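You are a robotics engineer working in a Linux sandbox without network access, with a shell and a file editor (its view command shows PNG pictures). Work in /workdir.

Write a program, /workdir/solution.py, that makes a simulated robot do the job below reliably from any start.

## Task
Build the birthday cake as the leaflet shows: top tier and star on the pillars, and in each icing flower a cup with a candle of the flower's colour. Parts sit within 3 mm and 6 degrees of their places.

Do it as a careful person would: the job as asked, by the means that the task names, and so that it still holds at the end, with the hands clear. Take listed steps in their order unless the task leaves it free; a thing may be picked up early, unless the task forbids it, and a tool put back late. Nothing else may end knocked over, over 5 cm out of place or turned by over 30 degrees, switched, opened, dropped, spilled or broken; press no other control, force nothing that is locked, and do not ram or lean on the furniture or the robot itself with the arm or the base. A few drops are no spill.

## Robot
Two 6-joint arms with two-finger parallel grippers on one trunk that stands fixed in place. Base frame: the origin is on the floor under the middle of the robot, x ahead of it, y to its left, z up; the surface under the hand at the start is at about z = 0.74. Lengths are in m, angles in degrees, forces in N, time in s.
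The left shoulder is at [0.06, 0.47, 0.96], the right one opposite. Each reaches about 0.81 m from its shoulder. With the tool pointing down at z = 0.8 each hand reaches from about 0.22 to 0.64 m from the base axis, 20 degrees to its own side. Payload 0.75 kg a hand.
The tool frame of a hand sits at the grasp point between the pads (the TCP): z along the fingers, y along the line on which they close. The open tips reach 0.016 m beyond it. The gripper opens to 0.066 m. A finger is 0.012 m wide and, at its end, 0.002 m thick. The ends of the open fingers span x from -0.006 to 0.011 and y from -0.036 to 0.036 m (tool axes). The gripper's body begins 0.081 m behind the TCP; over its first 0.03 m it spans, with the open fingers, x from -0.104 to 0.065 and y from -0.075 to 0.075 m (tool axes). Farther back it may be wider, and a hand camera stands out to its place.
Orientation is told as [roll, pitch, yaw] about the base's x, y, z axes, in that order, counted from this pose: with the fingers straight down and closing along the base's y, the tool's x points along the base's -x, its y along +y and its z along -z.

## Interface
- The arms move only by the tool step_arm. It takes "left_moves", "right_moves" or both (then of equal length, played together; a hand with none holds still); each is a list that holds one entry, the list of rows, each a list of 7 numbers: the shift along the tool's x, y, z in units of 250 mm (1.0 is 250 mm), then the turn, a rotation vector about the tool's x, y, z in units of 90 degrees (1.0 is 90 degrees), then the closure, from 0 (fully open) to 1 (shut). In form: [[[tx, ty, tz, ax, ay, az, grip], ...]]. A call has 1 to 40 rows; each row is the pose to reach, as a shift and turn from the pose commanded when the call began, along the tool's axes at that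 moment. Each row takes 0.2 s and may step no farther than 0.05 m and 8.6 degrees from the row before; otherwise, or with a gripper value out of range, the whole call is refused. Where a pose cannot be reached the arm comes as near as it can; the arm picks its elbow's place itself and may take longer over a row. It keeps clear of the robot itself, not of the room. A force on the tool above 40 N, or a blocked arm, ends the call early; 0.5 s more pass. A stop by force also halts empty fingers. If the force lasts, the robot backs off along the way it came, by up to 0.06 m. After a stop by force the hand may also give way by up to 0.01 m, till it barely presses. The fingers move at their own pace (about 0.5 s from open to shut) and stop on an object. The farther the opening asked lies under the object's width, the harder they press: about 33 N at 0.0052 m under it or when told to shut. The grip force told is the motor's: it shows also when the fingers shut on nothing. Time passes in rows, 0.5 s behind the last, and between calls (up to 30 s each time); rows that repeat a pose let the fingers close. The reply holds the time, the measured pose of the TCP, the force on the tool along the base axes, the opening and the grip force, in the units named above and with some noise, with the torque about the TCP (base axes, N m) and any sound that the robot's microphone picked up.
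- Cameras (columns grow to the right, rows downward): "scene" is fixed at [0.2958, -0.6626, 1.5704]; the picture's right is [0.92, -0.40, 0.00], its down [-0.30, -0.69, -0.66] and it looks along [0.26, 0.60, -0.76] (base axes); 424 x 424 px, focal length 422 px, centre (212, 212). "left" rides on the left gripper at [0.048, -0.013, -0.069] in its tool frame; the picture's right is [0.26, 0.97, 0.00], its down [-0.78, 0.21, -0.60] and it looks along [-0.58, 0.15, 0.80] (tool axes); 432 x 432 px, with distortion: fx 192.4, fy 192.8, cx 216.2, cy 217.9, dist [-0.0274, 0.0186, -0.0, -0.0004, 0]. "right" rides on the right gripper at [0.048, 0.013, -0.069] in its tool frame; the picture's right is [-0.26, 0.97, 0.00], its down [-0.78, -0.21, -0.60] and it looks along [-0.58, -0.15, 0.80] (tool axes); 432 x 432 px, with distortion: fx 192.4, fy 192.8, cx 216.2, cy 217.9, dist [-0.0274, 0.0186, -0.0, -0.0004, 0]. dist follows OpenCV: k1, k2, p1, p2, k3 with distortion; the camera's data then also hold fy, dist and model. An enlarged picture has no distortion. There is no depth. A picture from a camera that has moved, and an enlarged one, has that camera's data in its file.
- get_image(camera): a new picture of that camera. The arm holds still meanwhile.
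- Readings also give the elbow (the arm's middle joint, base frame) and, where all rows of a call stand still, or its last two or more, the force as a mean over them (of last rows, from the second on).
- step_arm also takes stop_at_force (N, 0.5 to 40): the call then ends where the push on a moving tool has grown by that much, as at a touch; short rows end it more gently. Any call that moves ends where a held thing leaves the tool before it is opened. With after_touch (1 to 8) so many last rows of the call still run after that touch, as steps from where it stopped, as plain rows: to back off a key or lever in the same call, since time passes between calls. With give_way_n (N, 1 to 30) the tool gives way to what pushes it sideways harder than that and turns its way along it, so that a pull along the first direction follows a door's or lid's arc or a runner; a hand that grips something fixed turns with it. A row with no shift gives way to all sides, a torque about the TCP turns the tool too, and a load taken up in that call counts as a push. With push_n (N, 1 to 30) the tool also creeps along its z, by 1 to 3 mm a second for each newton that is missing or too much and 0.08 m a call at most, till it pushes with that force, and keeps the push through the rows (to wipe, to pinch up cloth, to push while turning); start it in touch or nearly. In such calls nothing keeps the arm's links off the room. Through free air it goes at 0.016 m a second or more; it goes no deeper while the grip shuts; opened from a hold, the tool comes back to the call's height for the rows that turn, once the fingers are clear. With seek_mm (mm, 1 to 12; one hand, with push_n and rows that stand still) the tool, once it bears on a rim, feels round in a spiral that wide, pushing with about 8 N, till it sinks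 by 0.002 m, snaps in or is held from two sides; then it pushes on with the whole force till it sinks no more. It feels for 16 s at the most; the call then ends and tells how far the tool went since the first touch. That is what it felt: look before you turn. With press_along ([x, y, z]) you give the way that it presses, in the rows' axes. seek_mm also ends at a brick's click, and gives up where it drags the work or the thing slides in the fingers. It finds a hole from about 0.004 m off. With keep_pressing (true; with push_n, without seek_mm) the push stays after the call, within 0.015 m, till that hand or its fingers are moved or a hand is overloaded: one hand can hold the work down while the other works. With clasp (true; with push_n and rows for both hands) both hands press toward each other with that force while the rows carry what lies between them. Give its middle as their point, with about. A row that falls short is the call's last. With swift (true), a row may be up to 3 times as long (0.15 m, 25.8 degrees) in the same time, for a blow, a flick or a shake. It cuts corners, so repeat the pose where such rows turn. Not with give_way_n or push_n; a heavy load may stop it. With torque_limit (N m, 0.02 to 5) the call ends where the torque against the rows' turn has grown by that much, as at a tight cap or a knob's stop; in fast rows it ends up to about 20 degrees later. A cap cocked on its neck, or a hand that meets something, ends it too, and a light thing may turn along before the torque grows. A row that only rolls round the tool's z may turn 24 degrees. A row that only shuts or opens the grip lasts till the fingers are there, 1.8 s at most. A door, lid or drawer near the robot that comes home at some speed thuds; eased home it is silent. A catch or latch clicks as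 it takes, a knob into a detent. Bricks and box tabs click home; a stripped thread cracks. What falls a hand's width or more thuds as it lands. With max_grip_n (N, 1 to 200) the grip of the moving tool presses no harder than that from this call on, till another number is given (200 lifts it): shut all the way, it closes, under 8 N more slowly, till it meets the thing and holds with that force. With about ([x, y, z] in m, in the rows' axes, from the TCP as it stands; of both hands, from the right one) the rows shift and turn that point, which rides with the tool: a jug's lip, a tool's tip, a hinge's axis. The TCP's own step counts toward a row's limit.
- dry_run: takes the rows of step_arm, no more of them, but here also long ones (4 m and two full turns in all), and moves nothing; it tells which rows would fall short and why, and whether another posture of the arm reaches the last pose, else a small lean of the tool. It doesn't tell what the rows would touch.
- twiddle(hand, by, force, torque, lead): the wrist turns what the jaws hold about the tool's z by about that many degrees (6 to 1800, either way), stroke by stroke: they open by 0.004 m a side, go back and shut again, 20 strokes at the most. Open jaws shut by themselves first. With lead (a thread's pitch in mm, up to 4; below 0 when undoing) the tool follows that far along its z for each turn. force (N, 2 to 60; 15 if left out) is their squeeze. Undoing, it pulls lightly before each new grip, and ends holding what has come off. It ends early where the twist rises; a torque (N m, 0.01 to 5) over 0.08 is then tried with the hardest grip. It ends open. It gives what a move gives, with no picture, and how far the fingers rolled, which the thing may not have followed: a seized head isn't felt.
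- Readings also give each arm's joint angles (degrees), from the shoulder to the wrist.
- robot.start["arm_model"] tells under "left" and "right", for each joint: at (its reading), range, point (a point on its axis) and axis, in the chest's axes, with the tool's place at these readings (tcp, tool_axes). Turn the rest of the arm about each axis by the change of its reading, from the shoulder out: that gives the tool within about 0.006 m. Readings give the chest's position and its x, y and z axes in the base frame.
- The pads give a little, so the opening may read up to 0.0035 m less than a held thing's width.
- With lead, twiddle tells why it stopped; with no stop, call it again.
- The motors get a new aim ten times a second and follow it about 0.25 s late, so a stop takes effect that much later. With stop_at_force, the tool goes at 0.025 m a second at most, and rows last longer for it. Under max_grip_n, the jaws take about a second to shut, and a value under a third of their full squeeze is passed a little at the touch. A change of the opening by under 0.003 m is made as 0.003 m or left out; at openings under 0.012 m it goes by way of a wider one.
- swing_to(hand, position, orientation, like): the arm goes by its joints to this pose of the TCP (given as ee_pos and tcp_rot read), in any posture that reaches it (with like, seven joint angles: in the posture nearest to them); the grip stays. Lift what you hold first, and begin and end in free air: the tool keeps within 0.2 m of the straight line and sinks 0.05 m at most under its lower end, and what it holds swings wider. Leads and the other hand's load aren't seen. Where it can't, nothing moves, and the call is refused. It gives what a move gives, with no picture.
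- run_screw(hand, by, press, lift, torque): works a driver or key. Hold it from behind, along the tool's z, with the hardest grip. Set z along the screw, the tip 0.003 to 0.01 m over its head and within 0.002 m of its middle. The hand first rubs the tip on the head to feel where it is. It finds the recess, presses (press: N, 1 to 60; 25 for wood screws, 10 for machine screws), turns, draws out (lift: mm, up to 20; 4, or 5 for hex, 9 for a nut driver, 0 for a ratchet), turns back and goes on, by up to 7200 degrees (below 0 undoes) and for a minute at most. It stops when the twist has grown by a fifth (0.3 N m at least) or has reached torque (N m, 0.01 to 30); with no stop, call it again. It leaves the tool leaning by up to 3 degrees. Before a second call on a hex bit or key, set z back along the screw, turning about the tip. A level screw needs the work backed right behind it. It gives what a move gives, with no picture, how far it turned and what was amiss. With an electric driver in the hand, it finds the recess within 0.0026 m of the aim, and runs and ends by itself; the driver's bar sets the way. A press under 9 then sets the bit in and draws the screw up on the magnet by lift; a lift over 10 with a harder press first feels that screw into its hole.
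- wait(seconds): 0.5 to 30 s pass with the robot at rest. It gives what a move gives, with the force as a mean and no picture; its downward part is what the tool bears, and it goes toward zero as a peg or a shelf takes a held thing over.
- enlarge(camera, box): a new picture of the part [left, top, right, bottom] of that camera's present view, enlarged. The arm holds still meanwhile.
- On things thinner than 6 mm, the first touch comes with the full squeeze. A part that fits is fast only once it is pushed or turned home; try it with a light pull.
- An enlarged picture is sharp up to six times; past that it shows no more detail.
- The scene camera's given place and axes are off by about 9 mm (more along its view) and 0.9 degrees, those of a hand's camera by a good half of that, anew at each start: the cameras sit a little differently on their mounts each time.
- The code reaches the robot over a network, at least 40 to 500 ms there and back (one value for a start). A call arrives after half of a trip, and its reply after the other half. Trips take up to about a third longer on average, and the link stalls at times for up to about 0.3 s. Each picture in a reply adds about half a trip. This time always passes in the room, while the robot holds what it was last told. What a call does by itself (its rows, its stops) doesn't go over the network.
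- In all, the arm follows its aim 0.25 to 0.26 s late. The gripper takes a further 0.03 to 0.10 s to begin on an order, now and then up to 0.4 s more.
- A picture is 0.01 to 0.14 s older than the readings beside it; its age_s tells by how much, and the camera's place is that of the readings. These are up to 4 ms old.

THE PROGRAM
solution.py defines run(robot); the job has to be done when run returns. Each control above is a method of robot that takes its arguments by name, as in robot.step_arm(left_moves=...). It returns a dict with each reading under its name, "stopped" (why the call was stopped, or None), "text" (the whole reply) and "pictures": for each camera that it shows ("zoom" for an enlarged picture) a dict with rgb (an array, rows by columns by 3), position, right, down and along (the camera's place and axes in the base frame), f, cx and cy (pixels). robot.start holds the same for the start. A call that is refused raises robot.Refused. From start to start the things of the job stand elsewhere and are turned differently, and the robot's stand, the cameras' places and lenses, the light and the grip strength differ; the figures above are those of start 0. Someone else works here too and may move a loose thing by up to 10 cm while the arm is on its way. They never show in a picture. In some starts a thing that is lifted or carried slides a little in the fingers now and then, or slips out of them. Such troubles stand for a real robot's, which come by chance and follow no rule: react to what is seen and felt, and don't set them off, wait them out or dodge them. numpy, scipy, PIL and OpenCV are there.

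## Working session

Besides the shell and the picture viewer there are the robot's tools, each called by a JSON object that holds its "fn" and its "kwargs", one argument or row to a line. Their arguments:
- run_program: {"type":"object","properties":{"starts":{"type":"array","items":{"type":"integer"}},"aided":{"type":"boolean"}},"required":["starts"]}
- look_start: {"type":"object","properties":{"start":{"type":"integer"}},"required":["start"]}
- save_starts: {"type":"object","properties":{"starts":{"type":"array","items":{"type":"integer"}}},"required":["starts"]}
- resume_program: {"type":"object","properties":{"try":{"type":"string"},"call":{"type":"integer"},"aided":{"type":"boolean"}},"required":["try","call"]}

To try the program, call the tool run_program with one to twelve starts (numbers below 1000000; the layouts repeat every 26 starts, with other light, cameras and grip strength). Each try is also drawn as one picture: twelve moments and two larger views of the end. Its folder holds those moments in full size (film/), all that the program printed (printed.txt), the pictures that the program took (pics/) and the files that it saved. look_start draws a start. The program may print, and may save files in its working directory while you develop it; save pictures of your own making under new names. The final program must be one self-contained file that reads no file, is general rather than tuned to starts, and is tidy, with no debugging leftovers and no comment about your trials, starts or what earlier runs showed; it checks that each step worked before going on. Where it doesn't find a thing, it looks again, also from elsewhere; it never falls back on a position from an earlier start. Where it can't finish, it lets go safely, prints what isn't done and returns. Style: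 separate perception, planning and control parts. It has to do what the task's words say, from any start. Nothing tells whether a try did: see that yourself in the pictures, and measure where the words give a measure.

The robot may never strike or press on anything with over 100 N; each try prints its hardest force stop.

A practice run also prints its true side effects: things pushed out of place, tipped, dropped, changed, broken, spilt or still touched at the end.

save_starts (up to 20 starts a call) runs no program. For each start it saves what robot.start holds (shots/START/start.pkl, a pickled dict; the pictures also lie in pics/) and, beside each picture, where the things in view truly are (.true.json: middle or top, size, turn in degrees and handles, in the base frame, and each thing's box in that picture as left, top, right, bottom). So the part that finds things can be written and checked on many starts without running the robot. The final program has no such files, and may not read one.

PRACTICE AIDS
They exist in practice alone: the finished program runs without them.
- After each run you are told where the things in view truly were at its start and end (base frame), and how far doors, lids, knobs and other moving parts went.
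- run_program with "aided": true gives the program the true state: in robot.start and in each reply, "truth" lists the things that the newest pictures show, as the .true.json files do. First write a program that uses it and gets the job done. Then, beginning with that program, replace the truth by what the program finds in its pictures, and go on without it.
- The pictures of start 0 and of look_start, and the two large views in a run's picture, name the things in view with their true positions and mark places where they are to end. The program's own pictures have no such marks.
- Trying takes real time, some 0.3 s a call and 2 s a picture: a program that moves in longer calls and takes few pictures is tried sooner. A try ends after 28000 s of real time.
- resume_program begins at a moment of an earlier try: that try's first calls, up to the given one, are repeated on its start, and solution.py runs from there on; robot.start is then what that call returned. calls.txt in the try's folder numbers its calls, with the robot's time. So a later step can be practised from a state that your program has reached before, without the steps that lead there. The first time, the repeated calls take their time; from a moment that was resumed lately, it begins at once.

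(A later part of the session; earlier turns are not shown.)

```bash
cd /workdir; cat src/c_fitting.py src/d_finding.py
```

```text
# ======================================================================================
# Perception: pictures, and fitting models to their edges
# ======================================================================================

class View:
    """A picture, freed of distortion, with the true pose of its camera."""

    def __init__(self, picture, pose, station=None, occluders=()):
        self.pose, self.station, self.occluders = pose, station, list(occluders)
        self.lens = np.array([[picture["f"], 0, picture["cx"] - 0.5],
                              [0, picture.get("fy", picture["f"]), picture["cy"] - 0.5], [0, 0, 1]])
        self.focal, self.rgb = picture["f"], np.ascontiguousarray(picture["rgb"])
        if picture.get("dist") is not None:
            self.rgb = cv2.undistort(self.rgb, self.lens, np.asarray(picture["dist"], float))
        self.size = np.array(self.rgb.shape[1::-1])
        self.smooth = cv2.GaussianBlur(self.rgb.astype(np.float32), (0, 0), 0.9)

    @property
    def eye(self):
        return self.pose[:3, 3]

    def project(self, points):
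        local = (points - self.eye) @ self.pose[:3, :3]
        return local[..., :2] / np.maximum(local[..., 2:], 1e-3) * np.diag(self.lens)[:2] + self.lens[:2, 2]

    def slopes(self, points):
        """Change of the pixel of each point with its position (2 x 3 for each)."""
        local = (points - self.eye) @ self.pose[:3, :3]
        right, down, along = self.pose[:3, :3].T
        depth = np.maximum(local[:, 2:], 1e-3)
        rows = [right - along * local[:, :1] / depth, down - along * local[:, 1:2] / depth]
        return np.stack(rows, 1) * self.focal / depth[:, None]

    def scale(self, point):
        """Pixels to the metre at a point."""
        return self.focal / max((point - self.eye) @ self.pose[:3, 2], 1e-2)

    def contains(self, pixels, margin=2):
        return ((pixels >= margin) & (pixels <= self.size - 1 - margin)).all(-1)

    def lookup(self, image, pixels):
        """Values of an image at pixels (rows x columns x 2); zero outside."""
        pixels = np.clip(pixels, -9, 9999).astype(np.float32)
        return cv2.remap(image, pixels[..., 0], pixels[..., 1], cv2.INTER_LINEAR)

    def covered_by(self, things):
        """Mask of the pixels within the outlines of things."""
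        mask = np.zeros(self.rgb.shape[:2], np.uint8)
        for thing in things:
            points = apply(thing.pose, thing.shape.corners)
            points = points[(points - self.eye) @ self.pose[:3, 2] > 5 * MM]
            if len(points) > 2:
                cv2.fillConvexPoly(mask, cv2.convexHull(self.project(points).astype(np.int32)), 1)
        return cv2.dilate(mask, np.ones((7, 7), np.uint8)) > 0

    def edge_field(self):
        """Thin edges of the picture, each as its strength times (cos, sin) of twice its normal."""
        light = self.smooth.mean(2, keepdims=True) + 12
        gx, gy = (contrast(cv2.Sobel(self.smooth, cv2.CV_32F, dx, 1 - dx, scale=1 / 8), light)
                  for dx in (1, 0))
        doubled = np.dstack([(gx * gx - gy * gy).sum(2), 2 * (gx * gy).sum(2)])
        steepness, normal = np.sqrt(length(doubled)), bearing(doubled) / 2
        step = np.dstack([np.cos(normal), np.sin(normal)])
        grid = np.dstack(np.meshgrid(*map(np.arange, self.size)))
        ahead, behind = (self.lookup(steepness, grid + s * step) for s in (1, -1))
        crest = (steepness >= ahead) & (steepness > behind)
        return (unit(doubled) * (crest * edge_strength(steepness))[..., None]).astype(np.float32)


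def contrast(change, light):
    """A change of colour relative to the light there; hue counts more than brightness."""
    grey = change.mean(-1, keepdims=True)
    return (2.5 * change - 1.9 * grey) / light


def edge_strength(steepness):
    return steepness ** 2 / (steepness ** 2 + 0.03 ** 2)


RAY_STEPS = np.r_[np.geomspace(0.7, 18, 26), np.arange(20, 160, 2.2)] * MM


def visible_edges(thing, view, scenery):
    """Edge points of a thing that a view should show, with their pixels and normals there."""
    points, along = thing.shape.edges(apply(inverse(thing.pose), view.eye))
    points, along = apply(thing.pose, points), along @ thing.pose[:3, :3].T
    pixels = view.project(points)
    keep = view.contains(pixels) & (points[:, 2] > TABLE_Z - 2 * MM)
    points, along, pixels = points[keep], along[keep], pixels[keep]
    steps = np.minimum(RAY_STEPS, 0.8 * length(view.eye - points)[:, None])
    rays = points[:, None] + unit(view.eye - points)[:, None] * steps[..., None]
    keep = clearance([thing], rays, 0.0).min(1) > -0.15 * MM
    others = [t for t in [*scenery, *view.occluders] if t is not thing]
    keep[keep] = clearance(others, rays[keep], 0.0).min(1) > -0.6 * MM
    points, along, pixels = points[keep], along[keep], pixels[keep]
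    slopes = view.slopes(points)
    direction = (slopes @ along[..., None])[..., 0]
    weights = np.clip(length(direction) * length(view.eye - points) / view.focal, 0, 1)
    normals = unit(direction)[:, ::-1] * [1, -1]
    return points, pixels, normals, slopes, weights


def edges_across(view, pixels, normals, reach):
    """Offsets and strengths of the picture's edges along the normal through each pixel."""
    offsets = np.arange(-reach - 2, reach + 3)
    line = pixels[:, None] + normals[:, None] * offsets[:, None]
    side = 1.2 * (normals[:, ::-1] * [1, -1])[:, None]
    colours = sum(view.lookup(view.smooth, line + s * side) for s in (-1, 0, 1)) / 3
    light = cv2.blur(colours.mean(2), (5, 1), borderType=cv2.BORDER_REPLICATE)[:, 1:-1] + 12
    change = length(contrast(colours[:, 2:] - colours[:, :-2], 2.0))
    before, here, after = change[:, :-2], change[:, 1:-1], change[:, 2:]
    crest = (here >= before) & (here > after) & view.contains(line[:, 2:-2], 4)
    fine = (after - before) / np.maximum(2 * (2 * here - before - after), 1e-6)
    return offsets[2:-2] + fine * crest, crest * edge_strength(here / light[:, 1:-1])


class Guess:
    """A thing whose pose is to be fitted, and how far it may plausibly lie from that pose."""

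    def __init__(self, thing, position, angle, axes=np.eye(3), pivot=None):
        self.thing, self.expected = thing, thing.pose.copy()
        self.pivot = thing.shape.centre if pivot is None else apply(inverse(thing.pose), pivot)
        spread = np.r_[np.broadcast_to(position, 3) * MM, np.broadcast_to(angle, 3) * DEG]
        frame = np.kron(np.eye(2), axes)
        self.stiffness = frame @ np.diag(spread ** -2.0) @ frame.T
        self.score, self.seen, self.information = 0.0, 0, np.zeros((6, 6))

    def departure(self):
        at = shift(self.pivot)
        return difference(self.thing.pose @ at, self.expected @ at)


def refine(guesses, views, scenery, tolerance=1.2 * MM, drift=0.05 * DEG):
    """Moves the guessed things until their edges lie on the edges of the pictures.

    The camera of each station may turn by about the drift (one for all, or one each). A guess then holds the share of
    its visible edge points that were met (score), their number (seen) and what they tell.
    """
    stations = list({view.station: None for view in views})
    first, size = 6 * len(guesses), 6 * len(guesses) + 3 * len(stations)
    given, turned = [view.pose for view in views], np.zeros((len(stations), 3))
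    for width in tolerance * np.array([1.0, 0.6, 0.35, 0.15, 0.0]):
        blocks = []
        for (g, guess), view in itertools.product(enumerate(guesses), views):
            points, pixels, normals, slopes, weights = visible_edges(guess.thing, view, scenery)
            if len(points) < 5:
                continue
            scale = view.scale(points.mean(0))
            finest = max(0.7, 0.15 * MM * scale)
            spread = max(width * scale, finest)
            offsets, strengths = edges_across(view, pixels, normals, int(2.5 * spread) + 2)
            push = (normals[:, None] @ slopes)[:, 0]
            rows = np.zeros((len(points), size))
            pivot = apply(guess.thing.pose, guess.pivot)
            rows[:, 6 * g:6 * g + 6] = np.c_[push, np.cross(points - pivot, push)]
            s = first + 3 * stations.index(view.station)
            rows[:, s:s + 3] = -np.cross(points - view.eye, push)
            blocks.append((g, rows, offsets, strengths, weights, spread, finest))
        prior = np.diag(np.r_[np.zeros(first), np.repeat(np.broadcast_to(drift, len(stations)), 3) ** -2])
        for g, guess in enumerate(guesses):
            prior[6 * g:6 * g + 6, 6 * g:6 * g + 6] = guess.stiffness
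        away = np.concatenate([guess.departure() for guess in guesses] + [turned.ravel()])
        step = np.zeros(size)
        for _ in range(5):
            system, wanted, tally = np.zeros((size, size)), np.zeros(size), np.zeros((len(guesses), 2))
            for g, rows, offsets, strengths, weights, spread, finest in blocks:
                misses = offsets - (rows @ step)[:, None]
                pulls = strengths * np.exp(-0.5 * (misses / spread) ** 2)
                total = pulls.sum(1) + 1e-9
                trust = weights * total / (total + 0.15) / (2 * finest) ** 2
                system += rows.T @ (rows * trust[:, None])
                wanted += rows.T @ (trust * (pulls * offsets).sum(1) / total)
                met = (strengths * (np.abs(misses) < 1.6 * finest)).max(1)
                tally[g] += weights @ np.minimum(met / 0.35, 1), weights.sum()
            step = np.linalg.solve(system + prior, wanted - prior @ away)
        turned += step[first:].reshape(-1, 3)
        for g, guess in enumerate(guesses):
            own = slice(6 * g, 6 * g + 6)
            guess.thing.pose = nudged(guess.thing.pose, step[own], apply(guess.thing.pose, guess.pivot))
            guess.score, guess.seen = tally[g, 0] / (tally[g, 1] + 5), tally[g, 1]
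            guess.information = system[own, own]
        for view, pose in zip(views, given):
            view.pose = nudged(pose, np.r_[0, 0, 0, turned[stations.index(view.station)]])
    for view, pose in zip(views, given):
        view.pose = pose


def best_matches(shape, poses, offsets, views, scenery, blur, count=3):
    """The poses, each shifted by one of the offsets, whose edges best overlay the pictures."""
    fields = []
    for view in views:
        width = max(1.0, blur * view.scale(apply(poses[0], shape.centre)))
        fields.append(cv2.GaussianBlur(view.edge_field(), (0, 0), width) * width * 2.5)
    found = []
    for pose in poses:
        votes, total = np.zeros(len(offsets)), 5.0
        for view, field in zip(views, fields):
            _, pixels, normals, slopes, weights = visible_edges(Thing("", shape, pose), view, scenery)
            some = slice(None, None, 1 + len(pixels) // 130)
            if len(pixels):
                moved = pixels[some, None] + np.swapaxes(slopes[some] @ offsets.T, 1, 2)
                angle = 2 * bearing(normals[some])
                facing = np.c_[np.cos(angle), np.sin(angle)]
                overlay = np.minimum((view.lookup(field, moved) * facing[:, None]).sum(2), 0.8)
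                votes += weights[some] @ overlay * some.step
                total += weights.sum()
        found.append((votes.max() / total, shift(offsets[votes.argmax()]) @ pose))
    return [pose for _, pose in sorted(found, key=lambda f: -f[0])[:count]]


# ======================================================================================
# Perception: finding things by their colours, and calibrating the arms on the cake
# ======================================================================================

def ramp(value, low, high):
    return np.clip((value - low) / (high - low), 0, 1)


def likeness(view, colour):
    """How much each pixel looks like a colour, from 0 to 1. A speck also stands out around it."""
    red, green, blue = np.moveaxis(np.log(view.smooth + 6), -1, 0)
    red, blue, lit = red - green, blue - green, ramp(view.smooth.max(2), 30, 55)

    def standing_out(value):
        size = int(np.clip(0.035 * view.focal / (view.eye[2] - TABLE_Z), 9, 99)) | 1
        return cv2.morphologyEx(value, cv2.MORPH_TOPHAT, np.ones((size, size), np.uint8))

    from_white = np.hypot(red - 0.02, (blue + 0.12) * 0.7)
    looks = {
        "mint": lambda: ramp(-red, 0.0, 0.07) * ramp(blue, -0.5, -0.35) * ramp(-blue, -0.15, -0.05),
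        "pink": lambda: ramp(red, 0.25, 0.4) * ramp(blue, -0.25, -0.12),
        "blue": lambda: ramp(blue, 0.05, 0.2) * ramp(-red, 0.05, 0.15),
        "yellow": lambda: ramp(-blue, 0.35, 0.6) * ramp(-red, -0.35, -0.25),
        "white": lambda: ramp(-from_white, -0.15, -0.07),
        "board": lambda: ramp(red + blue, -0.08, 0.06) * ramp(red, -0.05, 0.05),
        "wood": lambda: ramp(-blue, 0.2, 0.32) * ramp(red, 0.05, 0.14),
        "white speck": lambda: ramp(-from_white, -0.2, -0.1) * ramp(standing_out(-from_white), 0.04, 0.12),
        "pink speck": lambda: ramp(standing_out(red), 0.06, 0.22) * ramp(red + 1.5 * blue, 0.1, 0.3),
        "blue speck": lambda: ramp(standing_out(blue - red), 0.08, 0.28) * ramp(blue, -0.08, 0.06),
        "yellow speck": lambda: ramp(standing_out(-blue), 0.12, 0.35) * ramp(-red, -0.5, -0.38),
        "gold speck": lambda: ramp(standing_out(-blue), 0.15, 0.4) * ramp(-blue, 0.55, 0.8),
    }
    return (lit * looks[colour]()).astype(np.float32)


class Mosaic:
    """Colours that several views agree on, in level layers over a part of the table."""

    def __init__(self, views, low, high, cell=2 * MM, ignored=()):
        self.views, self.low, self.cell = views, np.asarray(low, float)[:2], cell
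        self.size = tuple(int(n) for n in (np.asarray(high)[:2] - self.low) / cell + 1)
        self.x, self.y = np.meshgrid(*(a + cell * np.arange(n) for a, n in zip(self.low, self.size)))
        self.clear = [np.float32(~view.covered_by(
            [t for t in view.occluders if t.name == "finger"] + list(ignored))) for view in views]
        self.likeness, self.layers = {}, {}

    def points(self, z):
        return np.dstack([self.x, self.y, np.full_like(self.x, z)])

    def layer(self, colour, z):
        level = int(round(z / self.cell))
        if colour not in self.likeness:
            self.likeness[colour] = [np.dstack([likeness(view, colour) * clear, clear])
                                     for view, clear in zip(self.views, self.clear)]
        if (colour, level) not in self.layers:
            total = np.zeros(self.x.shape + (2,), np.float32)
            for view, image in zip(self.views, self.likeness[colour]):
                plane = np.array([X * self.cell, Y * self.cell, np.r_[self.low, level * self.cell] - view.eye])
                to_pixels = view.lens @ view.pose[:3, :3].T @ plane.T
                depth = np.float32((to_pixels[2, 0] * (self.x - self.low[0]) + to_pixels[2, 1]
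                                    * (self.y - self.low[1])) / self.cell + to_pixels[2, 2])
                weight = (depth > 0.03) * (0.3 / np.maximum(depth, 0.25)) ** 2
                total += weight[..., None] * cv2.warpPerspective(
                    image, to_pixels, self.size, flags=cv2.INTER_LINEAR | cv2.WARP_INVERSE_MAP)
            self.layers[colour, level] = total[..., 0] / (total[..., 1] + 0.15)
        return self.layers[colour, level]

    def votes(self, spots, pose):
        """For a pose over each cell, the weighted sum of what its spots find.

        A spot is a colour, points in the pose's frame, and a weight for their mean.
        """
        votes = np.zeros(self.x.shape, np.float32)
        for colour, points, weight in spots:
            for point in apply(pose, points):
                (x, y), (wide, high) = np.rint(point[:2] / self.cell).astype(int), self.size
                if abs(x) < wide and abs(y) < high:
                    source = self.layer(colour, point[2])[max(y, 0):high + min(y, 0), max(x, 0):wide + min(x, 0)]
                    votes[max(-y, 0):high - max(y, 0), max(-x, 0):wide - max(x, 0)] += source * (weight / len(points))
        return cv2.blur(votes, (3, 3))

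    def footprint(self, things):
        """Mask of the cells under things."""
        mask = np.zeros(self.x.shape, np.uint8)
        for thing in things:
            cells = (apply(thing.pose, thing.shape.corners)[:, :2] - self.low) / self.cell
            cv2.fillConvexPoly(mask, cv2.convexHull(cells.astype(np.int32)), 1)
        return mask > 0

    def above_halo(self, votes, radius):
        """How far votes stand above those on a ring round them."""
        ring = np.rint(circle(radius / self.cell)[:-1:6, :2]).astype(int)
        pad = np.abs(ring).max()
        wide, (rows, columns) = np.pad(votes, pad, mode="edge"), votes.shape
        return votes - sum(wide[y:y + rows, x:x + columns] for x, y in ring + pad) * (1.3 / len(ring))

    def peaks(self, poses, votes, count=1, apart=0.0):
        """The best placings of the poses by their votes, as (vote, pose), a distance apart."""
        best, which = np.full(self.x.shape, -1.0), np.zeros(self.x.shape, int)
        for index, own in enumerate(votes):
            which[own > best] = index
            best = np.maximum(best, own)
        found = []
        for _ in range(count):
            at = np.unravel_index(best.argmax(), best.shape)
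            found.append((best[at], shift([self.x[at], self.y[at], 0]) @ poses[which[at]]))
            best[np.hypot(self.x - self.x[at], self.y - self.y[at]) <= apart] = -1
        return found

    def matches(self, spots, poses, count=1, apart=0.0):
        return self.peaks(poses, (self.votes(spots, pose) for pose in poses), count, apart)


def cake_by_colour(views, around, spread):
    """The level pose near a point at which the flowers best match the colours, with its vote."""
    mosaic = Mosaic(views, around[:2] - spread - 0.08, around[:2] + spread + 0.08, 3 * MM)
    petals = circle(9 * MM)[:-1:12]
    spots = [(colour, flower + petals, 0.11) for colour, flower in zip(FLOWER_COLOURS, FLOWERS)]
    spots.append(("mint", apply(turn(Z, 30 * DEG), FLOWERS), 0.34))
    return mosaic.matches(spots, planar(0, 0, CAKE_TOP, np.arange(0, 180, 6) * DEG))[0]


def frame_of(half_x, half_y, z=0.0):
    """Points round a rectangle."""
    corners = np.array([[1, 1], [-1, 1], [-1, -1], [1, -1], [1, 1]]) * [half_x, half_y]
    return sampled(np.c_[corners, [z] * 5], 0.04)[0]


def settle_on_edges(thing, views, scenery, tolerances):
    """Fits a thing that stands level; returns the share of its edges that was met."""
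    guess = Guess(thing, (20, 20, 0.5), (0.1, 0.1, 5))
    for tolerance in tolerances:
        refine([guess], views, scenery, tolerance)
    return guess.score


def find_fixtures(views, cake):
    """The two boards and the leaflet, as far as they show."""
    mosaic = Mosaic(views, (0.1, -0.8), (1.15, 0.8), 5 * MM, [cake])
    spots = [("board", frame_of(0.102, 0.132), 0.7), ("board", frame_of(0.05, 0.07), 0.3),
             ("board", frame_of(0.122, 0.152), -0.5)]
    found = [(vote, Thing("board", BOARD, pose)) for vote, pose in
             mosaic.matches(spots, planar(0, 0, BOARD_TOP, np.arange(0, 180, 3) * DEG), 2, 0.22)]

    def on_card(across, heights):
        y, z = combinations(across, heights)
        return np.c_[-0.0965 * (1 - z / 0.265), y, z]

    heights = (0.01, 0.05, 0.1, 0.16)
    spots = [("white", on_card(np.linspace(-0.2, 0.2, 7), heights), 1.0),
             ("white", on_card((-0.222, 0.222), heights), -0.4),
             ("white", on_card(np.linspace(-0.2, 0.2, 7), [0.0]) - 0.012 * X, -0.4)]
    found += [(vote, Thing("leaflet", LEAFLET, pose)) for vote, pose in
              mosaic.matches(spots, planar(0, 0, TABLE_Z, np.arange(-60, 61, 3) * DEG))]
    things = [thing for vote, thing in found if vote > 0.3]
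    return [thing for thing in things if settle_on_edges(thing, views, things + [cake], (8 * MM, 3 * MM)) > 0.25]


def candidates(views, world, name, colour, low, high, fallen=False):
    """Points at which the colours suggest a part that is not yet known, the likeliest first.

    Only a part that may have fallen is sought on the cake too, and in every stance.
    """
    kind, (look, shown) = KINDS[name], KINDS[name].look
    known = [t for t in world.things() if t.name not in ("board", "stand") + ("cake",) * fallen]
    mosaic = Mosaic(views, low, high, ignored=known)
    on_board, at_cake = mosaic.footprint(world.named("board")), mosaic.footprint([world.cake])
    stances = list(kind.stances) if fallen or name in ("cup", "plate", "tier") else []
    ways = [(BOARD_TOP, stance, on_board) for stance in stances + [kind.in_hole] if stance is not None]
    ways += [(TABLE_Z, stance, ~on_board) for stance in stances]
    ways += [(CAKE_TOP, stance, at_cake) for stance in stances * fallen]
    poses, allowed = [], []
    for z, stance, where in ways:
        long = abs(stance[2, 2]) < 0.5 and np.ptp(shown[:, 2]) > 0.02
        centred = shift(-apply(stance, kind.middle) * [1, 1, 0]) @ stance
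        for yaw in np.arange(0, 180, 15 if long else 180) * DEG:
            poses.append(planar(0, 0, z, yaw) @ centred)
            allowed.append(where)
    across = np.ptp(kind.shape.corners[:, 0])
    votes = (mosaic.above_halo(mosaic.votes([(look.format(colour), shown, 1.0)], pose), across + 8 * MM) * where
             for pose, where in zip(poses, allowed))
    return [(vote, apply(pose, kind.middle))
            for vote, pose in mosaic.peaks(poses, votes, 12, max(across, 0.016)) if vote > 0.04]


def colour_of(candle, views):
    """The colour of a candle's stripes."""
    points = apply(candle.pose, on_axis(*range(20, 55)))
    shares = [sum(view.lookup(likeness(view, f"{colour} speck"), view.project(points[None])).mean()
                  for view in views) for colour in FLOWER_COLOURS[:3]]
    LOG('  colours', np.array(shares) * 10)
    return FLOWER_COLOURS[np.argmax(shares)]


def offset_grid(spread, step, axes=(X, Y)):
    ruler = np.arange(-spread, spread + step / 2, step)
    return np.stack(combinations(*[ruler] * len(axes)), -1) @ np.array(axes)


def resting_poses(world, kind, point):
    """The ways in which a part may rest with its middle over a point."""
    near = point + offset_grid(0.01, 0.01)
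    on_board = clearance(world.named("board"), near * [1, 1, 0] + (BOARD_TOP - 0.005) * Z) < 0
    on_cake = length((near - world.cake.pose[:3, 3])[:, :2]) < 0.085
    surfaces = ([(BOARD_TOP, stance) for stance in [*kind.stances, kind.in_hole] if on_board.any()]
                + [(CAKE_TOP, stance) for stance in kind.stances if on_cake.any()]
                + [(TABLE_Z, stance) for stance in kind.stances if not (on_board | on_cake).all()])
    poses = []
    for z, stance in surfaces:
        if stance is not None:
            period = 360 if abs(stance[2, 2]) < 0.5 else 360 / kind.symmetry if kind.symmetry else 1
            middle = apply(stance, kind.middle) * [1, 1, 0]
            poses += list(planar(*point[:2], z, np.arange(0, period, 15) * DEG) @ shift(-middle) @ stance)
    return np.array(poses)


def best_fit(guesses, views, scenery, head_start=0.0, **options):
    """Refines rival guesses of one thing and returns the best; the first may have a head start."""
    for guess in guesses:
        refine([guess], views, scenery, **options)
    return max(guesses, key=lambda guess: guess.score + head_start * (guess is guesses[0]))


def fit_part(name, poses, views, scenery, spread):
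    """The best fit of a resting part that starts from any of the poses, shifted within a spread."""
    step = max(1.0 * MM, spread / 12)
    starts = best_matches(KINDS[name].shape, poses, offset_grid(spread, step), views, scenery, step, 4)
    return best_fit([Guess(Part(name, pose), (4, 4, 1.5), (2, 2, 15)) for pose in starts], views, scenery)


def fit_again(part, views, scenery):
    """The fit of a resting part at the pose that it had or, if that is poor, a clear one nearby."""
    guess = best_fit([Guess(Part(part.name, part.pose), (2, 2, 1.5), (1.5, 1.5, 4))], views, scenery)
    if guess.score < 0.8:
        turned = [nudged(part.pose, np.r_[0, 0, 0, angle * Z], part.centre) for angle in np.arange(-24, 25, 6) * DEG]
        nearby = fit_part(part.name, np.array(turned), views, scenery, 10 * MM)
        if nearby.score > max(0.75, guess.score + 0.05):
            return nearby
    return guess


def fit_held(part, tool, views, scenery, drift=0.05 * DEG):
    """The best fit of a held part, which may have slid and swung between the pads."""
    pads, axes = apply(tool, PADS), tool[:3, :3]
    swung = [nudged(part.pose, np.r_[0, 0, 0, angle * axes[:, 1]], pads) for angle in np.arange(-42, 43, 6) * DEG]
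    slides = offset_grid(12 * MM, 1.2 * MM, (axes[:, 0], axes[:, 2]))
    starts = [part.pose] + best_matches(part.shape, np.array(swung), slides, views, scenery, 1.2 * MM, 2)
    guesses = [Guess(Part(part.name, pose), (2, 0.7, 2), (1.5, 4, 1.5), axes, pads) for pose in starts]
    return best_fit(guesses, views, scenery, 0.04, drift=drift)


def facing_like(pose, earlier):
    """The cake looks the same after half a turn: the one of its two poses that is like an earlier one."""
    if earlier is not None and abs(wrap(yaw_of(pose) - yaw_of(earlier))) > np.pi / 2:
        return pose @ turn(Z, np.pi)
    return pose


def sight_cake(view, rough):
    """The cake as one picture shows it, with no trust in the camera's pose; None if unclear."""
    poses = rough @ turn(Z, np.array([-3, 0, 3]) * DEG)
    guesses = []
    for pose in best_matches(CAKE, poses, offset_grid(8 * MM, 1.5 * MM), [view], [], 2 * MM, 2):
        guesses.append(Guess(Thing("cake", CAKE, pose), 20, 5, pivot=pose[:3, 3]))
        for tolerance in (4 * MM, 1.5 * MM):
            refine(guesses[-1:], [view], [], tolerance, drift=1e-6)
    best = max(guesses, key=lambda guess: guess.score)
    return best if best.score > 0.7 and best.seen > 130 else None


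class Calibration:
    """Finds the errors of both arms from what their cameras see of the cake."""

    FLOOR = np.diag(np.repeat([0.1 * MM, 0.03 * DEG], 3) ** 2)

    def __init__(self, arms):
        self.arms, self.sightings, self.cakes = arms, [], []

    def add(self, arm, view, guess, moved):
        """Takes in a sighting; one of a cake that has moved counts as one of another cake."""
        if moved:
            self.cakes.append([*guess.thing.pose[:2, 3], yaw_of(guess.thing.pose)])
        doubt = np.linalg.inv(guess.information + guess.stiffness) + self.FLOOR
        self.sightings.append((arm, view.told, inverse(view.pose) @ guess.thing.pose,
                               np.linalg.cholesky(np.linalg.inv(doubt)).T, len(self.cakes) - 1))

    def solve(self):
        """Sets the arms' errors, and returns the cake's latest pose."""
        groups = []
        for arm in self.arms:
            own = [s[1:] for s in self.sightings if s[0] is arm]
            if own:
                told, seen, weights, which = map(np.array, zip(*own))
                groups.append((arm.kinematics, arm.joints_at(told), seen, weights, which))

        def misfits(values):
            for arm, errors in zip(self.arms, values[:36].reshape(2, 18)):
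                arm.kinematics.errors = errors * Kinematics.SPREAD
            x, y, yaw = values[36:].reshape(-1, 3).T
            cakes, out = planar(x, y, CAKE_TOP, yaw), [values[:36]]
            for kinematics, q, seen, weights, which in groups:
                off = difference(kinematics.tool(q) @ kinematics.eye() @ seen, cakes[which])
                off = (weights @ off[..., None])[..., 0]
                out.append((off / (1 + (off ** 2).mean(1, keepdims=True) / 9) ** 0.25).ravel())
            return np.concatenate(out)

        start = np.concatenate([arm.kinematics.errors / Kinematics.SPREAD for arm in self.arms] + self.cakes)
        values = least_squares(misfits, start, x_scale="jac", max_nfev=25).x
        misfits(values)
        self.cakes = list(values[36:].reshape(-1, 3))
        return planar(*self.cakes[-1][:2], CAKE_TOP, self.cakes[-1][2])
```

```bash
cd /workdir; cat src/f_planning.py; sed -n 1,200p src/g_moves.py
```

```text
# ======================================================================================
# Planning: room for the arm, ways through the air, viewpoints and grasps
# ======================================================================================

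def hand_things(tool, opening):
    return [Thing("palm", PALM, tool)] + [Thing("finger", FINGER, pose) for pose in finger_poses(tool, opening)]


def arm_things(arm, q=None, opening=None):
    """An arm as things that are in the way of others: as it is, or empty at a posture and opening."""
    load = [arm.load] if arm.load and q is None else []
    q, opening = (arm.q, arm.opening) if q is None else (q, opening)
    elbow, wrist, _ = arm.kinematics.links(q + arm.kinematics.errors[:6])
    things = hand_things(arm.kinematics.tool(q), opening)
    for start, end in ((arm.kinematics.shoulder, elbow), (elbow, wrist)):
        along = turn(Z, bearing(end - start)) @ turn(Y, np.arccos(unit(end - start)[2]))
        things.append(Thing("link", LINK, shift(start) @ along))
    return things + load


def hand_room(tools, obstacles, opening, limit, stride=1, load=()):
    """Free space round a hand beyond its safety margins, at each of many poses; load: points that it holds."""
    fingers = np.vstack([*(apply(pose, FINGER.corners) for pose in finger_poses(np.eye(4), opening)), *load])
    points = apply(tools, np.vstack([fingers, PALM.corners])[::stride])
    margins = np.r_[np.interp(fingers[:, 2], [-0.04, 0], [3 * MM, 1 * MM]), [7 * MM] * len(PALM.corners)]
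    spare = (clearance(obstacles, points, limit + 7 * MM) - margins[::stride]).min(-1)
    slender = [thing for thing in obstacles if thing.name in ("pillar", "star", "candle")]
    if slender:    # these may reach in between the hand's points
        centres = apply(inverse(tools), np.vstack([apply(thing.pose, thing.shape.core[0]) for thing in slender]))
        radii = np.concatenate([thing.shape.core[1] for thing in slender])
        hand = hand_things(np.eye(4), opening)
        for members, margin in ((hand[:1], 7 * MM), (hand[1:], 3 * MM)):
            spare = np.minimum(spare, (clearance(members, centres, limit + 0.015) - radii).min(-1) - margin)
    return np.minimum(spare, limit)


def room(arm, q, obstacles, opening=None, limit=0.02, stride=1):
    """Free space round the arm beyond its safety margins, at each of many joint readings.

    The hand is taken as it is, or empty at a given opening. A stride over 1 makes it a quick look.
    """
    q = np.atleast_2d(q)
    load = apply(arm.hold, arm.load.shape.edges(X)[0][::3]) if arm.load and opening is None else ()
    spare = hand_room(arm.kinematics.tool(q), obstacles, opening or arm.opening, limit, stride, load)
    told = arm.kinematics.nominal(q)    # the robot keeps clear of itself by its own reckoning
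    if told[:, 0, 3].min() < 0.36:
        spare = np.minimum(spare, hand_room(told, [ROBOT_BODY], opening or arm.opening, limit, 2 * stride + 1))
    elbow, wrist, _ = arm.kinematics.links(q + arm.kinematics.errors[:6])
    forearm = elbow[:, None] + (wrist - elbow)[:, None] * np.linspace(0, 1, 7)[:, None]
    return np.minimum(spare, clearance(obstacles, forearm, limit + 0.055).min(1) - 0.055)


def travel_time(q, other):
    """A measure of the way between two postures."""
    return length((q - other) * [0.5, 0.5, 0.35, 0.2, 0.25, 0.15])


def route(arm, goal, obstacles, margin=0.015):
    """Postures through which the arm gets to a goal, moving evenly by its joints."""
    kinematics, start = arm.kinematics, arm.q
    ends = kinematics.tool(np.array([start, goal]))[:, :3, 3]
    spare_at_ends = room(arm, [start, goal], obstacles)

    def is_free(a, b):
        q = np.linspace(a, b, int(travel_time(a, b) / 0.012) + 2)
        from_ends = length(kinematics.tool(q)[:, None, :3, 3] - ends)
        needed = np.minimum((spare_at_ends - 2 * MM + 0.15 * from_ends).min(1), margin)
        in_range = kinematics.allows(q) | (from_ends[:, 0] < 0.15)
        return in_range.all() and all((room(arm, q[i::4], obstacles) >= needed[i::4]).all()
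                                      for i in range(min(4, len(q))))

    if is_free(start, goal):
        return [goal]
    nodes = [start, goal, arm.home]
    for q, (up, back) in itertools.product(
            (start, goal, (start + goal) / 2), ((0.04, 0), (0.08, 0.02), (0.14, 0.06), (0.1, 0.14))):
        retreat = up * Z - back * apply(turn(Z, q[0]), X)
        nodes.append(kinematics.joints(shift(retreat) @ kinematics.tool(q)))
    nodes += [np.r_[arm.home[:3], q[3:]] for q in (start, goal)]
    nodes += [np.r_[q[0], arm.home[1:]] for q in (start, goal)]
    nodes = [q for q in nodes if np.isfinite(q).all()]
    reached, offers = {}, [(0.0, 0, [])]
    while offers:
        offers.sort(key=lambda offer: -offer[0] - travel_time(nodes[offer[1]], goal))
        cost, node, way = offers.pop()
        if node in reached or (way and not is_free(nodes[way[-1]], nodes[node])):
            continue
        if node == 1:
            return [nodes[n] for n in way[1:]] + [goal]
        reached[node] = cost
        offers += [(cost + 0.03 + travel_time(nodes[node], q), n, way + [node])
                   for n, q in enumerate(nodes) if n not in reached]
    raise Trouble(f"no free way for the {arm.hand} arm")


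def viewpoints(arm, target, distances, off_axis=8 * DEG):
    """Postures from which the camera has a point in view beyond the fingertips, and its places."""
    kinematics = arm.kinematics
    heading, tilt, spin, distance = combinations(
        np.arange(0, 360, 20) * DEG, np.array([5, 20, 35, 50, 65]) * DEG,
        np.arange(0, 360, 45) * DEG, distances)
    attitude = tool_attitude(heading, tilt, spin)
    eye = kinematics.eye()[:3, 3]
    sight = Z * np.cos(off_axis) - unit(eye * [1, 1, 0]) * np.sin(off_axis)
    eyes = target - apply(attitude, sight) * distance[:, None]
    q = kinematics.joints(shift(eyes - apply(attitude, eye)) @ attitude)
    good = np.isfinite(q[:, 0]) & (q[:, 2] > 30 * DEG) & (q[:, 4] > 22 * DEG)
    return q[good], eyes[good]


def first_with_room(arm, q, cost, obstacles, margin=0.015):
    """The indices of the postures that have room, the cheapest first."""
    order = np.argsort(cost)[:np.isfinite(cost).sum()]
    for batch in np.array_split(order, len(order) // 16 + 1):
        if len(batch):
            yield from batch[room(arm, q[batch], obstacles) >= margin]


def best_viewpoint(arm, points, distances, steepness, obstacles, scenery, other_eyes=()):
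    """A near posture from which points show at a slope, and not as they do from other eyes."""
    target = points.mean(0)
    q, eyes = viewpoints(arm, target, distances)
    sights = unit(eyes - target)
    rays = points[:, None] + unit(eyes[:, None] - points)[:, :, None] * np.geomspace(0.004, 0.13, 16)[:, None]
    hidden = (clearance(scenery, rays, 0.002).min(2) < 0.001).mean(1)
    cost = travel_time(q, arm.q) + 4 * hidden + 2 * np.maximum(0, np.abs(sights[:, 2] - steepness) - 0.1)
    cost += 3 * (length(eyes - target) - min(distances))
    for eye in other_eyes:
        cost += 3 * np.maximum(0, np.abs(sights @ unit(eye - target)) - 0.5)
    for best in first_with_room(arm, q, cost, obstacles):
        return q[best]
    raise Trouble(f"the {arm.hand} camera cannot be brought to look there")


def covering_viewpoints(arm, middle, spread, distances, obstacles, count):
    """Viewpoints that between them show a square of the table steeply and from several sides."""
    points = middle + offset_grid(spread, spread / 5)
    q = np.vstack([viewpoints(arm, target, distances, 22 * DEG)[0]
                   for target in middle + offset_grid(spread / 2, spread / 2)])
    cameras = arm.kinematics.tool(q) @ arm.kinematics.eye()
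    eyes, (across, down, depth) = cameras[:, :3, 3], np.moveaxis(apply(inverse(cameras), points), -1, 0)
    sights = eyes[:, None] - points
    worth = unit(sights)[..., 2] ** 3 * np.minimum(max(distances) / length(sights), 1)
    worth *= (np.abs(across) < depth) & (down > -depth) & (down < -0.15 * depth)
    need, fresh, chosen = np.ones(len(points)), np.ones(len(q)), []
    for _ in range(count):
        best = next(first_with_room(arm, q, -fresh * (worth @ need), obstacles), None)
        if best is not None:
            chosen.append(q[best])
            need *= 1 - 0.6 * worth[best]
            fresh *= 1 - np.exp(-(length(eyes - eyes[best]) / (0.35 * min(distances))) ** 2)
    return short_tour(arm.q, chosen)


def short_tour(start, postures):
    tour, postures = [start], list(postures)
    while postures:
        tour.append(postures.pop(int(np.argmin(travel_time(np.array(postures), tour[-1])))))
    return tour[1:]


def varied_viewpoints(arm, target, obstacles, count):
    """Viewpoints in postures that differ as much as possible."""
    q, eyes = viewpoints(arm, target, (0.19, 0.26), 16 * DEG)
    steep = unit(eyes - target)[:, 2] > 0.6
    chosen = [arm.q]
    for _ in range(count):
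        apart = length((q[:, None] - np.array(chosen)) * [2, 2, 1.5, 1, 1.5, 0.5]).min(1)
        best = next(first_with_room(arm, q, np.where(steep, -apart, np.inf), obstacles), None)
        if best is not None:
            chosen.append(q[best])
    return short_tour(arm.q, chosen[1:])


# ======================================================================================
# Planning: how a part is taken and put, and how the cake is brought within reach
# ======================================================================================

def awkwardness(q):
    """A cost for postures in which the arm is hard to control."""
    return (np.maximum(0, 50 - q[..., 2] / DEG) ** 2 / 400 + np.maximum(0, 35 - q[..., 4] / DEG) ** 2 / 300
            + np.maximum(0, np.abs(q[..., 3]) / DEG - 80) / 60
            + np.maximum(0, np.abs(q[..., 5]) / DEG - 155) / 20)


class Stations:
    """Short paths of tool poses along which an arm might work, with their costs.

    Each pose of a path has its own obstacles. A cost is a lower bound until the room along
    its path is checked; slack is taken off the safety margins.
    """

    def __init__(self, arm, paths, scenes, opening, slack=0.0):
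        self.arm, self.paths, self.scenes, self.opening, self.slack = arm, paths, scenes, opening, slack
        self.q = np.full(paths.shape[:-2] + (6,), np.nan)
        downward = paths[..., 0, 2, 2] < 0.1
        self.q[downward] = arm.kinematics.joints(paths[downward])
        cost = awkwardness(self.q).mean(-1) + length(np.diff(self.q, axis=-2)).sum(-1)
        self.cost, self.checked = np.where(np.isnan(cost), np.inf, cost), np.zeros(cost.shape, bool)

    @classmethod
    def from_above(cls, arm, tools, obstacles, opening, rise, slack=0.0):
        paths = shift(np.outer([0, rise / 2, rise], Z)) @ tools[..., None, :, :]
        return cls(arm, paths, [obstacles] * 3, opening, slack)

    @classmethod
    def from_behind(cls, arm, tools, obstacles, opening, slack=0.0):
        return cls(arm, tools[..., None, :, :] @ np.array([np.eye(4), STAND_OFF]), [obstacles] * 2, opening, slack)

    def check(self, merit, count=40):
        """Checks the room at the unchecked stations of least finite merit."""
        merit = np.where(self.checked, np.inf, merit).ravel()
        which = np.argsort(merit)[:min(count, np.isfinite(merit).sum())]
        self.checked.flat[which] = True
        q, least = self.q.reshape(self.cost.size, -1, 6)[which], np.full(len(which), 5 * MM)
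        for level, stride in [(0, 11), (0, 1)] + [(level, 3) for level in range(1, q.shape[1])]:
            left = least >= -self.slack
            if left.any():
                spare = room(self.arm, q[left, level], self.scenes[level], self.opening, 5 * MM, stride)
                least[left] = np.minimum(least[left], spare)
        self.cost.flat[which] += np.where(least < -self.slack, np.inf, (1 - least / (5 * MM)) ** 2)

    def best(self, limit=np.inf, extra=0.0):
        """Index of the cheapest station with room, or None if it costs more than a limit."""
        while (merit := self.cost + extra).min() < limit:
            index = np.unravel_index(merit.argmin(), merit.shape)
            if self.checked[index]:
                return index
            self.check(np.where(merit < limit, merit, np.inf))
        return None

    def assortment(self, limit):
        """The indices of the cheapest station with room in every third row, as far as it is under a limit."""
        rows = np.arange(0, len(self.cost), 3)
        wanted = np.isin(np.arange(len(self.cost)), rows)[:, None] & (self.cost < limit)
        self.check(np.where(wanted, self.cost, np.inf), wanted.sum())
        return [(row, self.cost[row].argmin()) for row in rows if self.cost[row].min() < limit]


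def cheapest(first, second, limit, symmetry=0):
    """The pair of stations in one row that costs least, under a limit: its cost and indices, or None.

    With a symmetry, only columns that lie an equal part of a whole turn apart go together.
    """
    def mates(costs):
        if not symmetry:
            return costs.min(1, keepdims=True)
        return np.tile(costs.reshape(len(costs), symmetry, -1).min(1), symmetry)

    while (total := first.cost + mates(second.cost)).min() < limit:
        one = np.unravel_index(total.argmin(), total.shape)
        alone = np.full(total.shape, np.inf)
        alone[one] = 0
        other = np.unravel_index((second.cost + mates(alone)).argmin(), second.cost.shape)
        if first.checked[one] and second.checked[other]:
            return total[one], one, other
        for own, partner in ((first, second), (second, first)):
            merit = own.cost + mates(partner.cost)
            if not own.checked.flat[merit.argmin()]:
                own.check(np.where(merit < limit, merit, np.inf))
    return None


class Transfer:
    """How an arm takes a part (a grip, and the tool in the part's frame) and where it goes.

    It goes to a place on the cake, or is passed on at the goal by a sequel of the other arm.
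    With neither, it is laid at the goal to be taken anew.
    """

    def __init__(self, arm, part, grip, grasp, goal=None, place=None, cost=0.0, sequel=None):
        self.arm, self.part, self.grip, self.grasp = arm, part, grip, grasp
        self.goal, self.place, self.cost, self.sequel = goal, place, cost, sequel


class Push:
    """One straight push on the cake's foil with shut fingers: the tool at the touch, and the way."""

    def __init__(self, arm, tool, way):
        self.arm, self.tool, self.way = arm, tool, way


def steepest(poses, grasps):
    """For each row of grasps and each pose of a part, the tool pose that is most upright."""
    columns = np.einsum("pi,rsi->rps", poses[:, 2, :3], grasps[..., :3, 2]).argmin(-1)
    return poses @ np.take_along_axis(grasps, columns[..., None, None], 1)


def on_its_rest(part):
    """A part's pose, lifted onto the surface under it where it was measured a little too low."""
    sunk = np.array([TABLE_Z, BOARD_TOP, CAKE_TOP]) - apply(part.pose, part.shape.corners)[:, 2].min()
    return shift(Z * sunk[sunk < 3 * MM].max(initial=0.0)) @ part.pose


def laying_poses(world, part):
    """Poses in which a part may be laid on a free spot of a board, or of the table between the arms."""
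    kind = part.kind
    x, y = combinations([-0.05, 0.0, 0.05], [-0.09, -0.045, 0.0, 0.045, 0.09])
    spots = [apply(board.pose, np.c_[x, y, 0 * x]) for board in world.named("board")]
    x, y = combinations(np.arange(0.26, 0.43, 0.04), np.arange(-0.12, 0.13, 0.04))
    on_table = np.c_[x, y, 0 * x + TABLE_Z]
    spots.append(on_table[clearance(world.named("board", "cake", "leaflet"), on_table, 0.1) > kind.shape.radius + 0.015])
    spots, others = np.vstack(spots), [thing for thing in world.loose if thing is not part]
    spots = spots[clearance(others, spots + 0.01 * Z, 0.1) > kind.shape.radius + 0.015]
    lying = shift(-apply(kind.stances[0], kind.shape.centre) * [1, 1, 0]) @ kind.stances[0]
    return (shift(spots)[:, None] @ turn(Z, np.arange(0, 360, 20) * DEG) @ lying).reshape(-1, 4, 4)


GRAZE = shift(2 * MM * Z)                 # the fingertips may graze the surface that a part rests on
STAND_OFF = shift(-0.035 * Z)             # in a hand-over, a hand comes and goes along its fingers
FINGERTIP = np.array([PAD_X, 0, 16 * MM])
PUSH_GAP, PUSH_RISE = 0.01, 0.03          # the fingers come down and go up this far from the foil
WITHIN_REACH = np.array([0.41, -0.02])    # where the cake's flowers are easiest for the two arms


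class Planner:
    """Chooses the next move for the world as it stands."""

    def __init__(self, arms, world, limit, slack=0.0):
        self.arms, self.world, self.limit, self.slack = arms, world, limit, slack
        self.taking, self.putting = functools.cache(self.taking), functools.cache(self.putting)

    def next_move(self, places):
        """A transfer or a push that helps to fill one of the places, or None."""
        parts = sorted(self.world.parts_for(places[0]), key=lambda part: -self.nearness(part))
        if move := self.direct(places, parts) or first_answer(self.handover(places, part) for part in parts):
            return move
        for arm in sorted(self.arms, key=lambda arm: length(arm.kinematics.shoulder - parts[0].centre)):
            for grip, row in self.wishes(arm, places):
                if move := first_answer(self.relay(part, arm, grip, row) for part in parts):
                    return move
        return self.push(WITHIN_REACH, 0.06) or self.clear_cake()

    # ---- Transfers

    def taking(self, arm, part, grip):
        tools = on_its_rest(part) @ grip.grasps
        stations = Stations.from_above(
            arm, GRAZE @ tools, self.world.around([part]), grip.opening, part.kind.rise, self.slack)
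        for failed in self.world.failures:
            off = difference(tools.reshape(-1, 4, 4), failed)
            alike = (length(off[:, :3]) < 8 * MM) & (length(off[:, 3:]) < 20 * DEG)
            stations.cost += 0.8 * alike.reshape(tools.shape[:2])
        stations.cost += grip.cost
        return stations

    def putting(self, arm, place, grip):
        return Stations.from_above(arm, self.world.cake.pose @ place.local @ grip.grasps, self.world.around(),
                                   grip.opening, place.kind.rise, self.slack - 1.5 * MM)

    def nearness(self, part):
        """A bonus for a part that lies in the way of the cake."""
        here = self.world.cake.pose[:2, 3]
        return 0.8 * (length(part.centre[:2] - np.linspace(here, WITHIN_REACH, 5)).min() < FOIL_RADIUS + 0.06)

    def direct(self, places, parts):
        """The best transfer of one of the parts to one of the places; far pillars come first."""
        best, bound = None, np.inf
        for arm, part, place in itertools.product(self.arms, parts, places):
            goal = self.world.cake.pose @ place.local
            bias = -self.nearness(part) - 25 * (place.name == "pillar") * length(goal[:3, 3] - arm.kinematics.shoulder)
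            for grip in part.kind.grips:
                taking = self.taking(arm, part, grip)
                limit = min(self.limit, bound - bias)
                found = taking.cost.min() < limit and cheapest(
                    taking, self.putting(arm, place, grip), limit, part.kind.symmetry)
                if found:
                    cost, one, other = found
                    turned = goal @ turn(Z, grip.sides[other[1]] - grip.sides[one[1]])
                    best, bound = Transfer(arm, part, grip, grip.grasps[one], turned, place, cost), cost + bias
        return best
```

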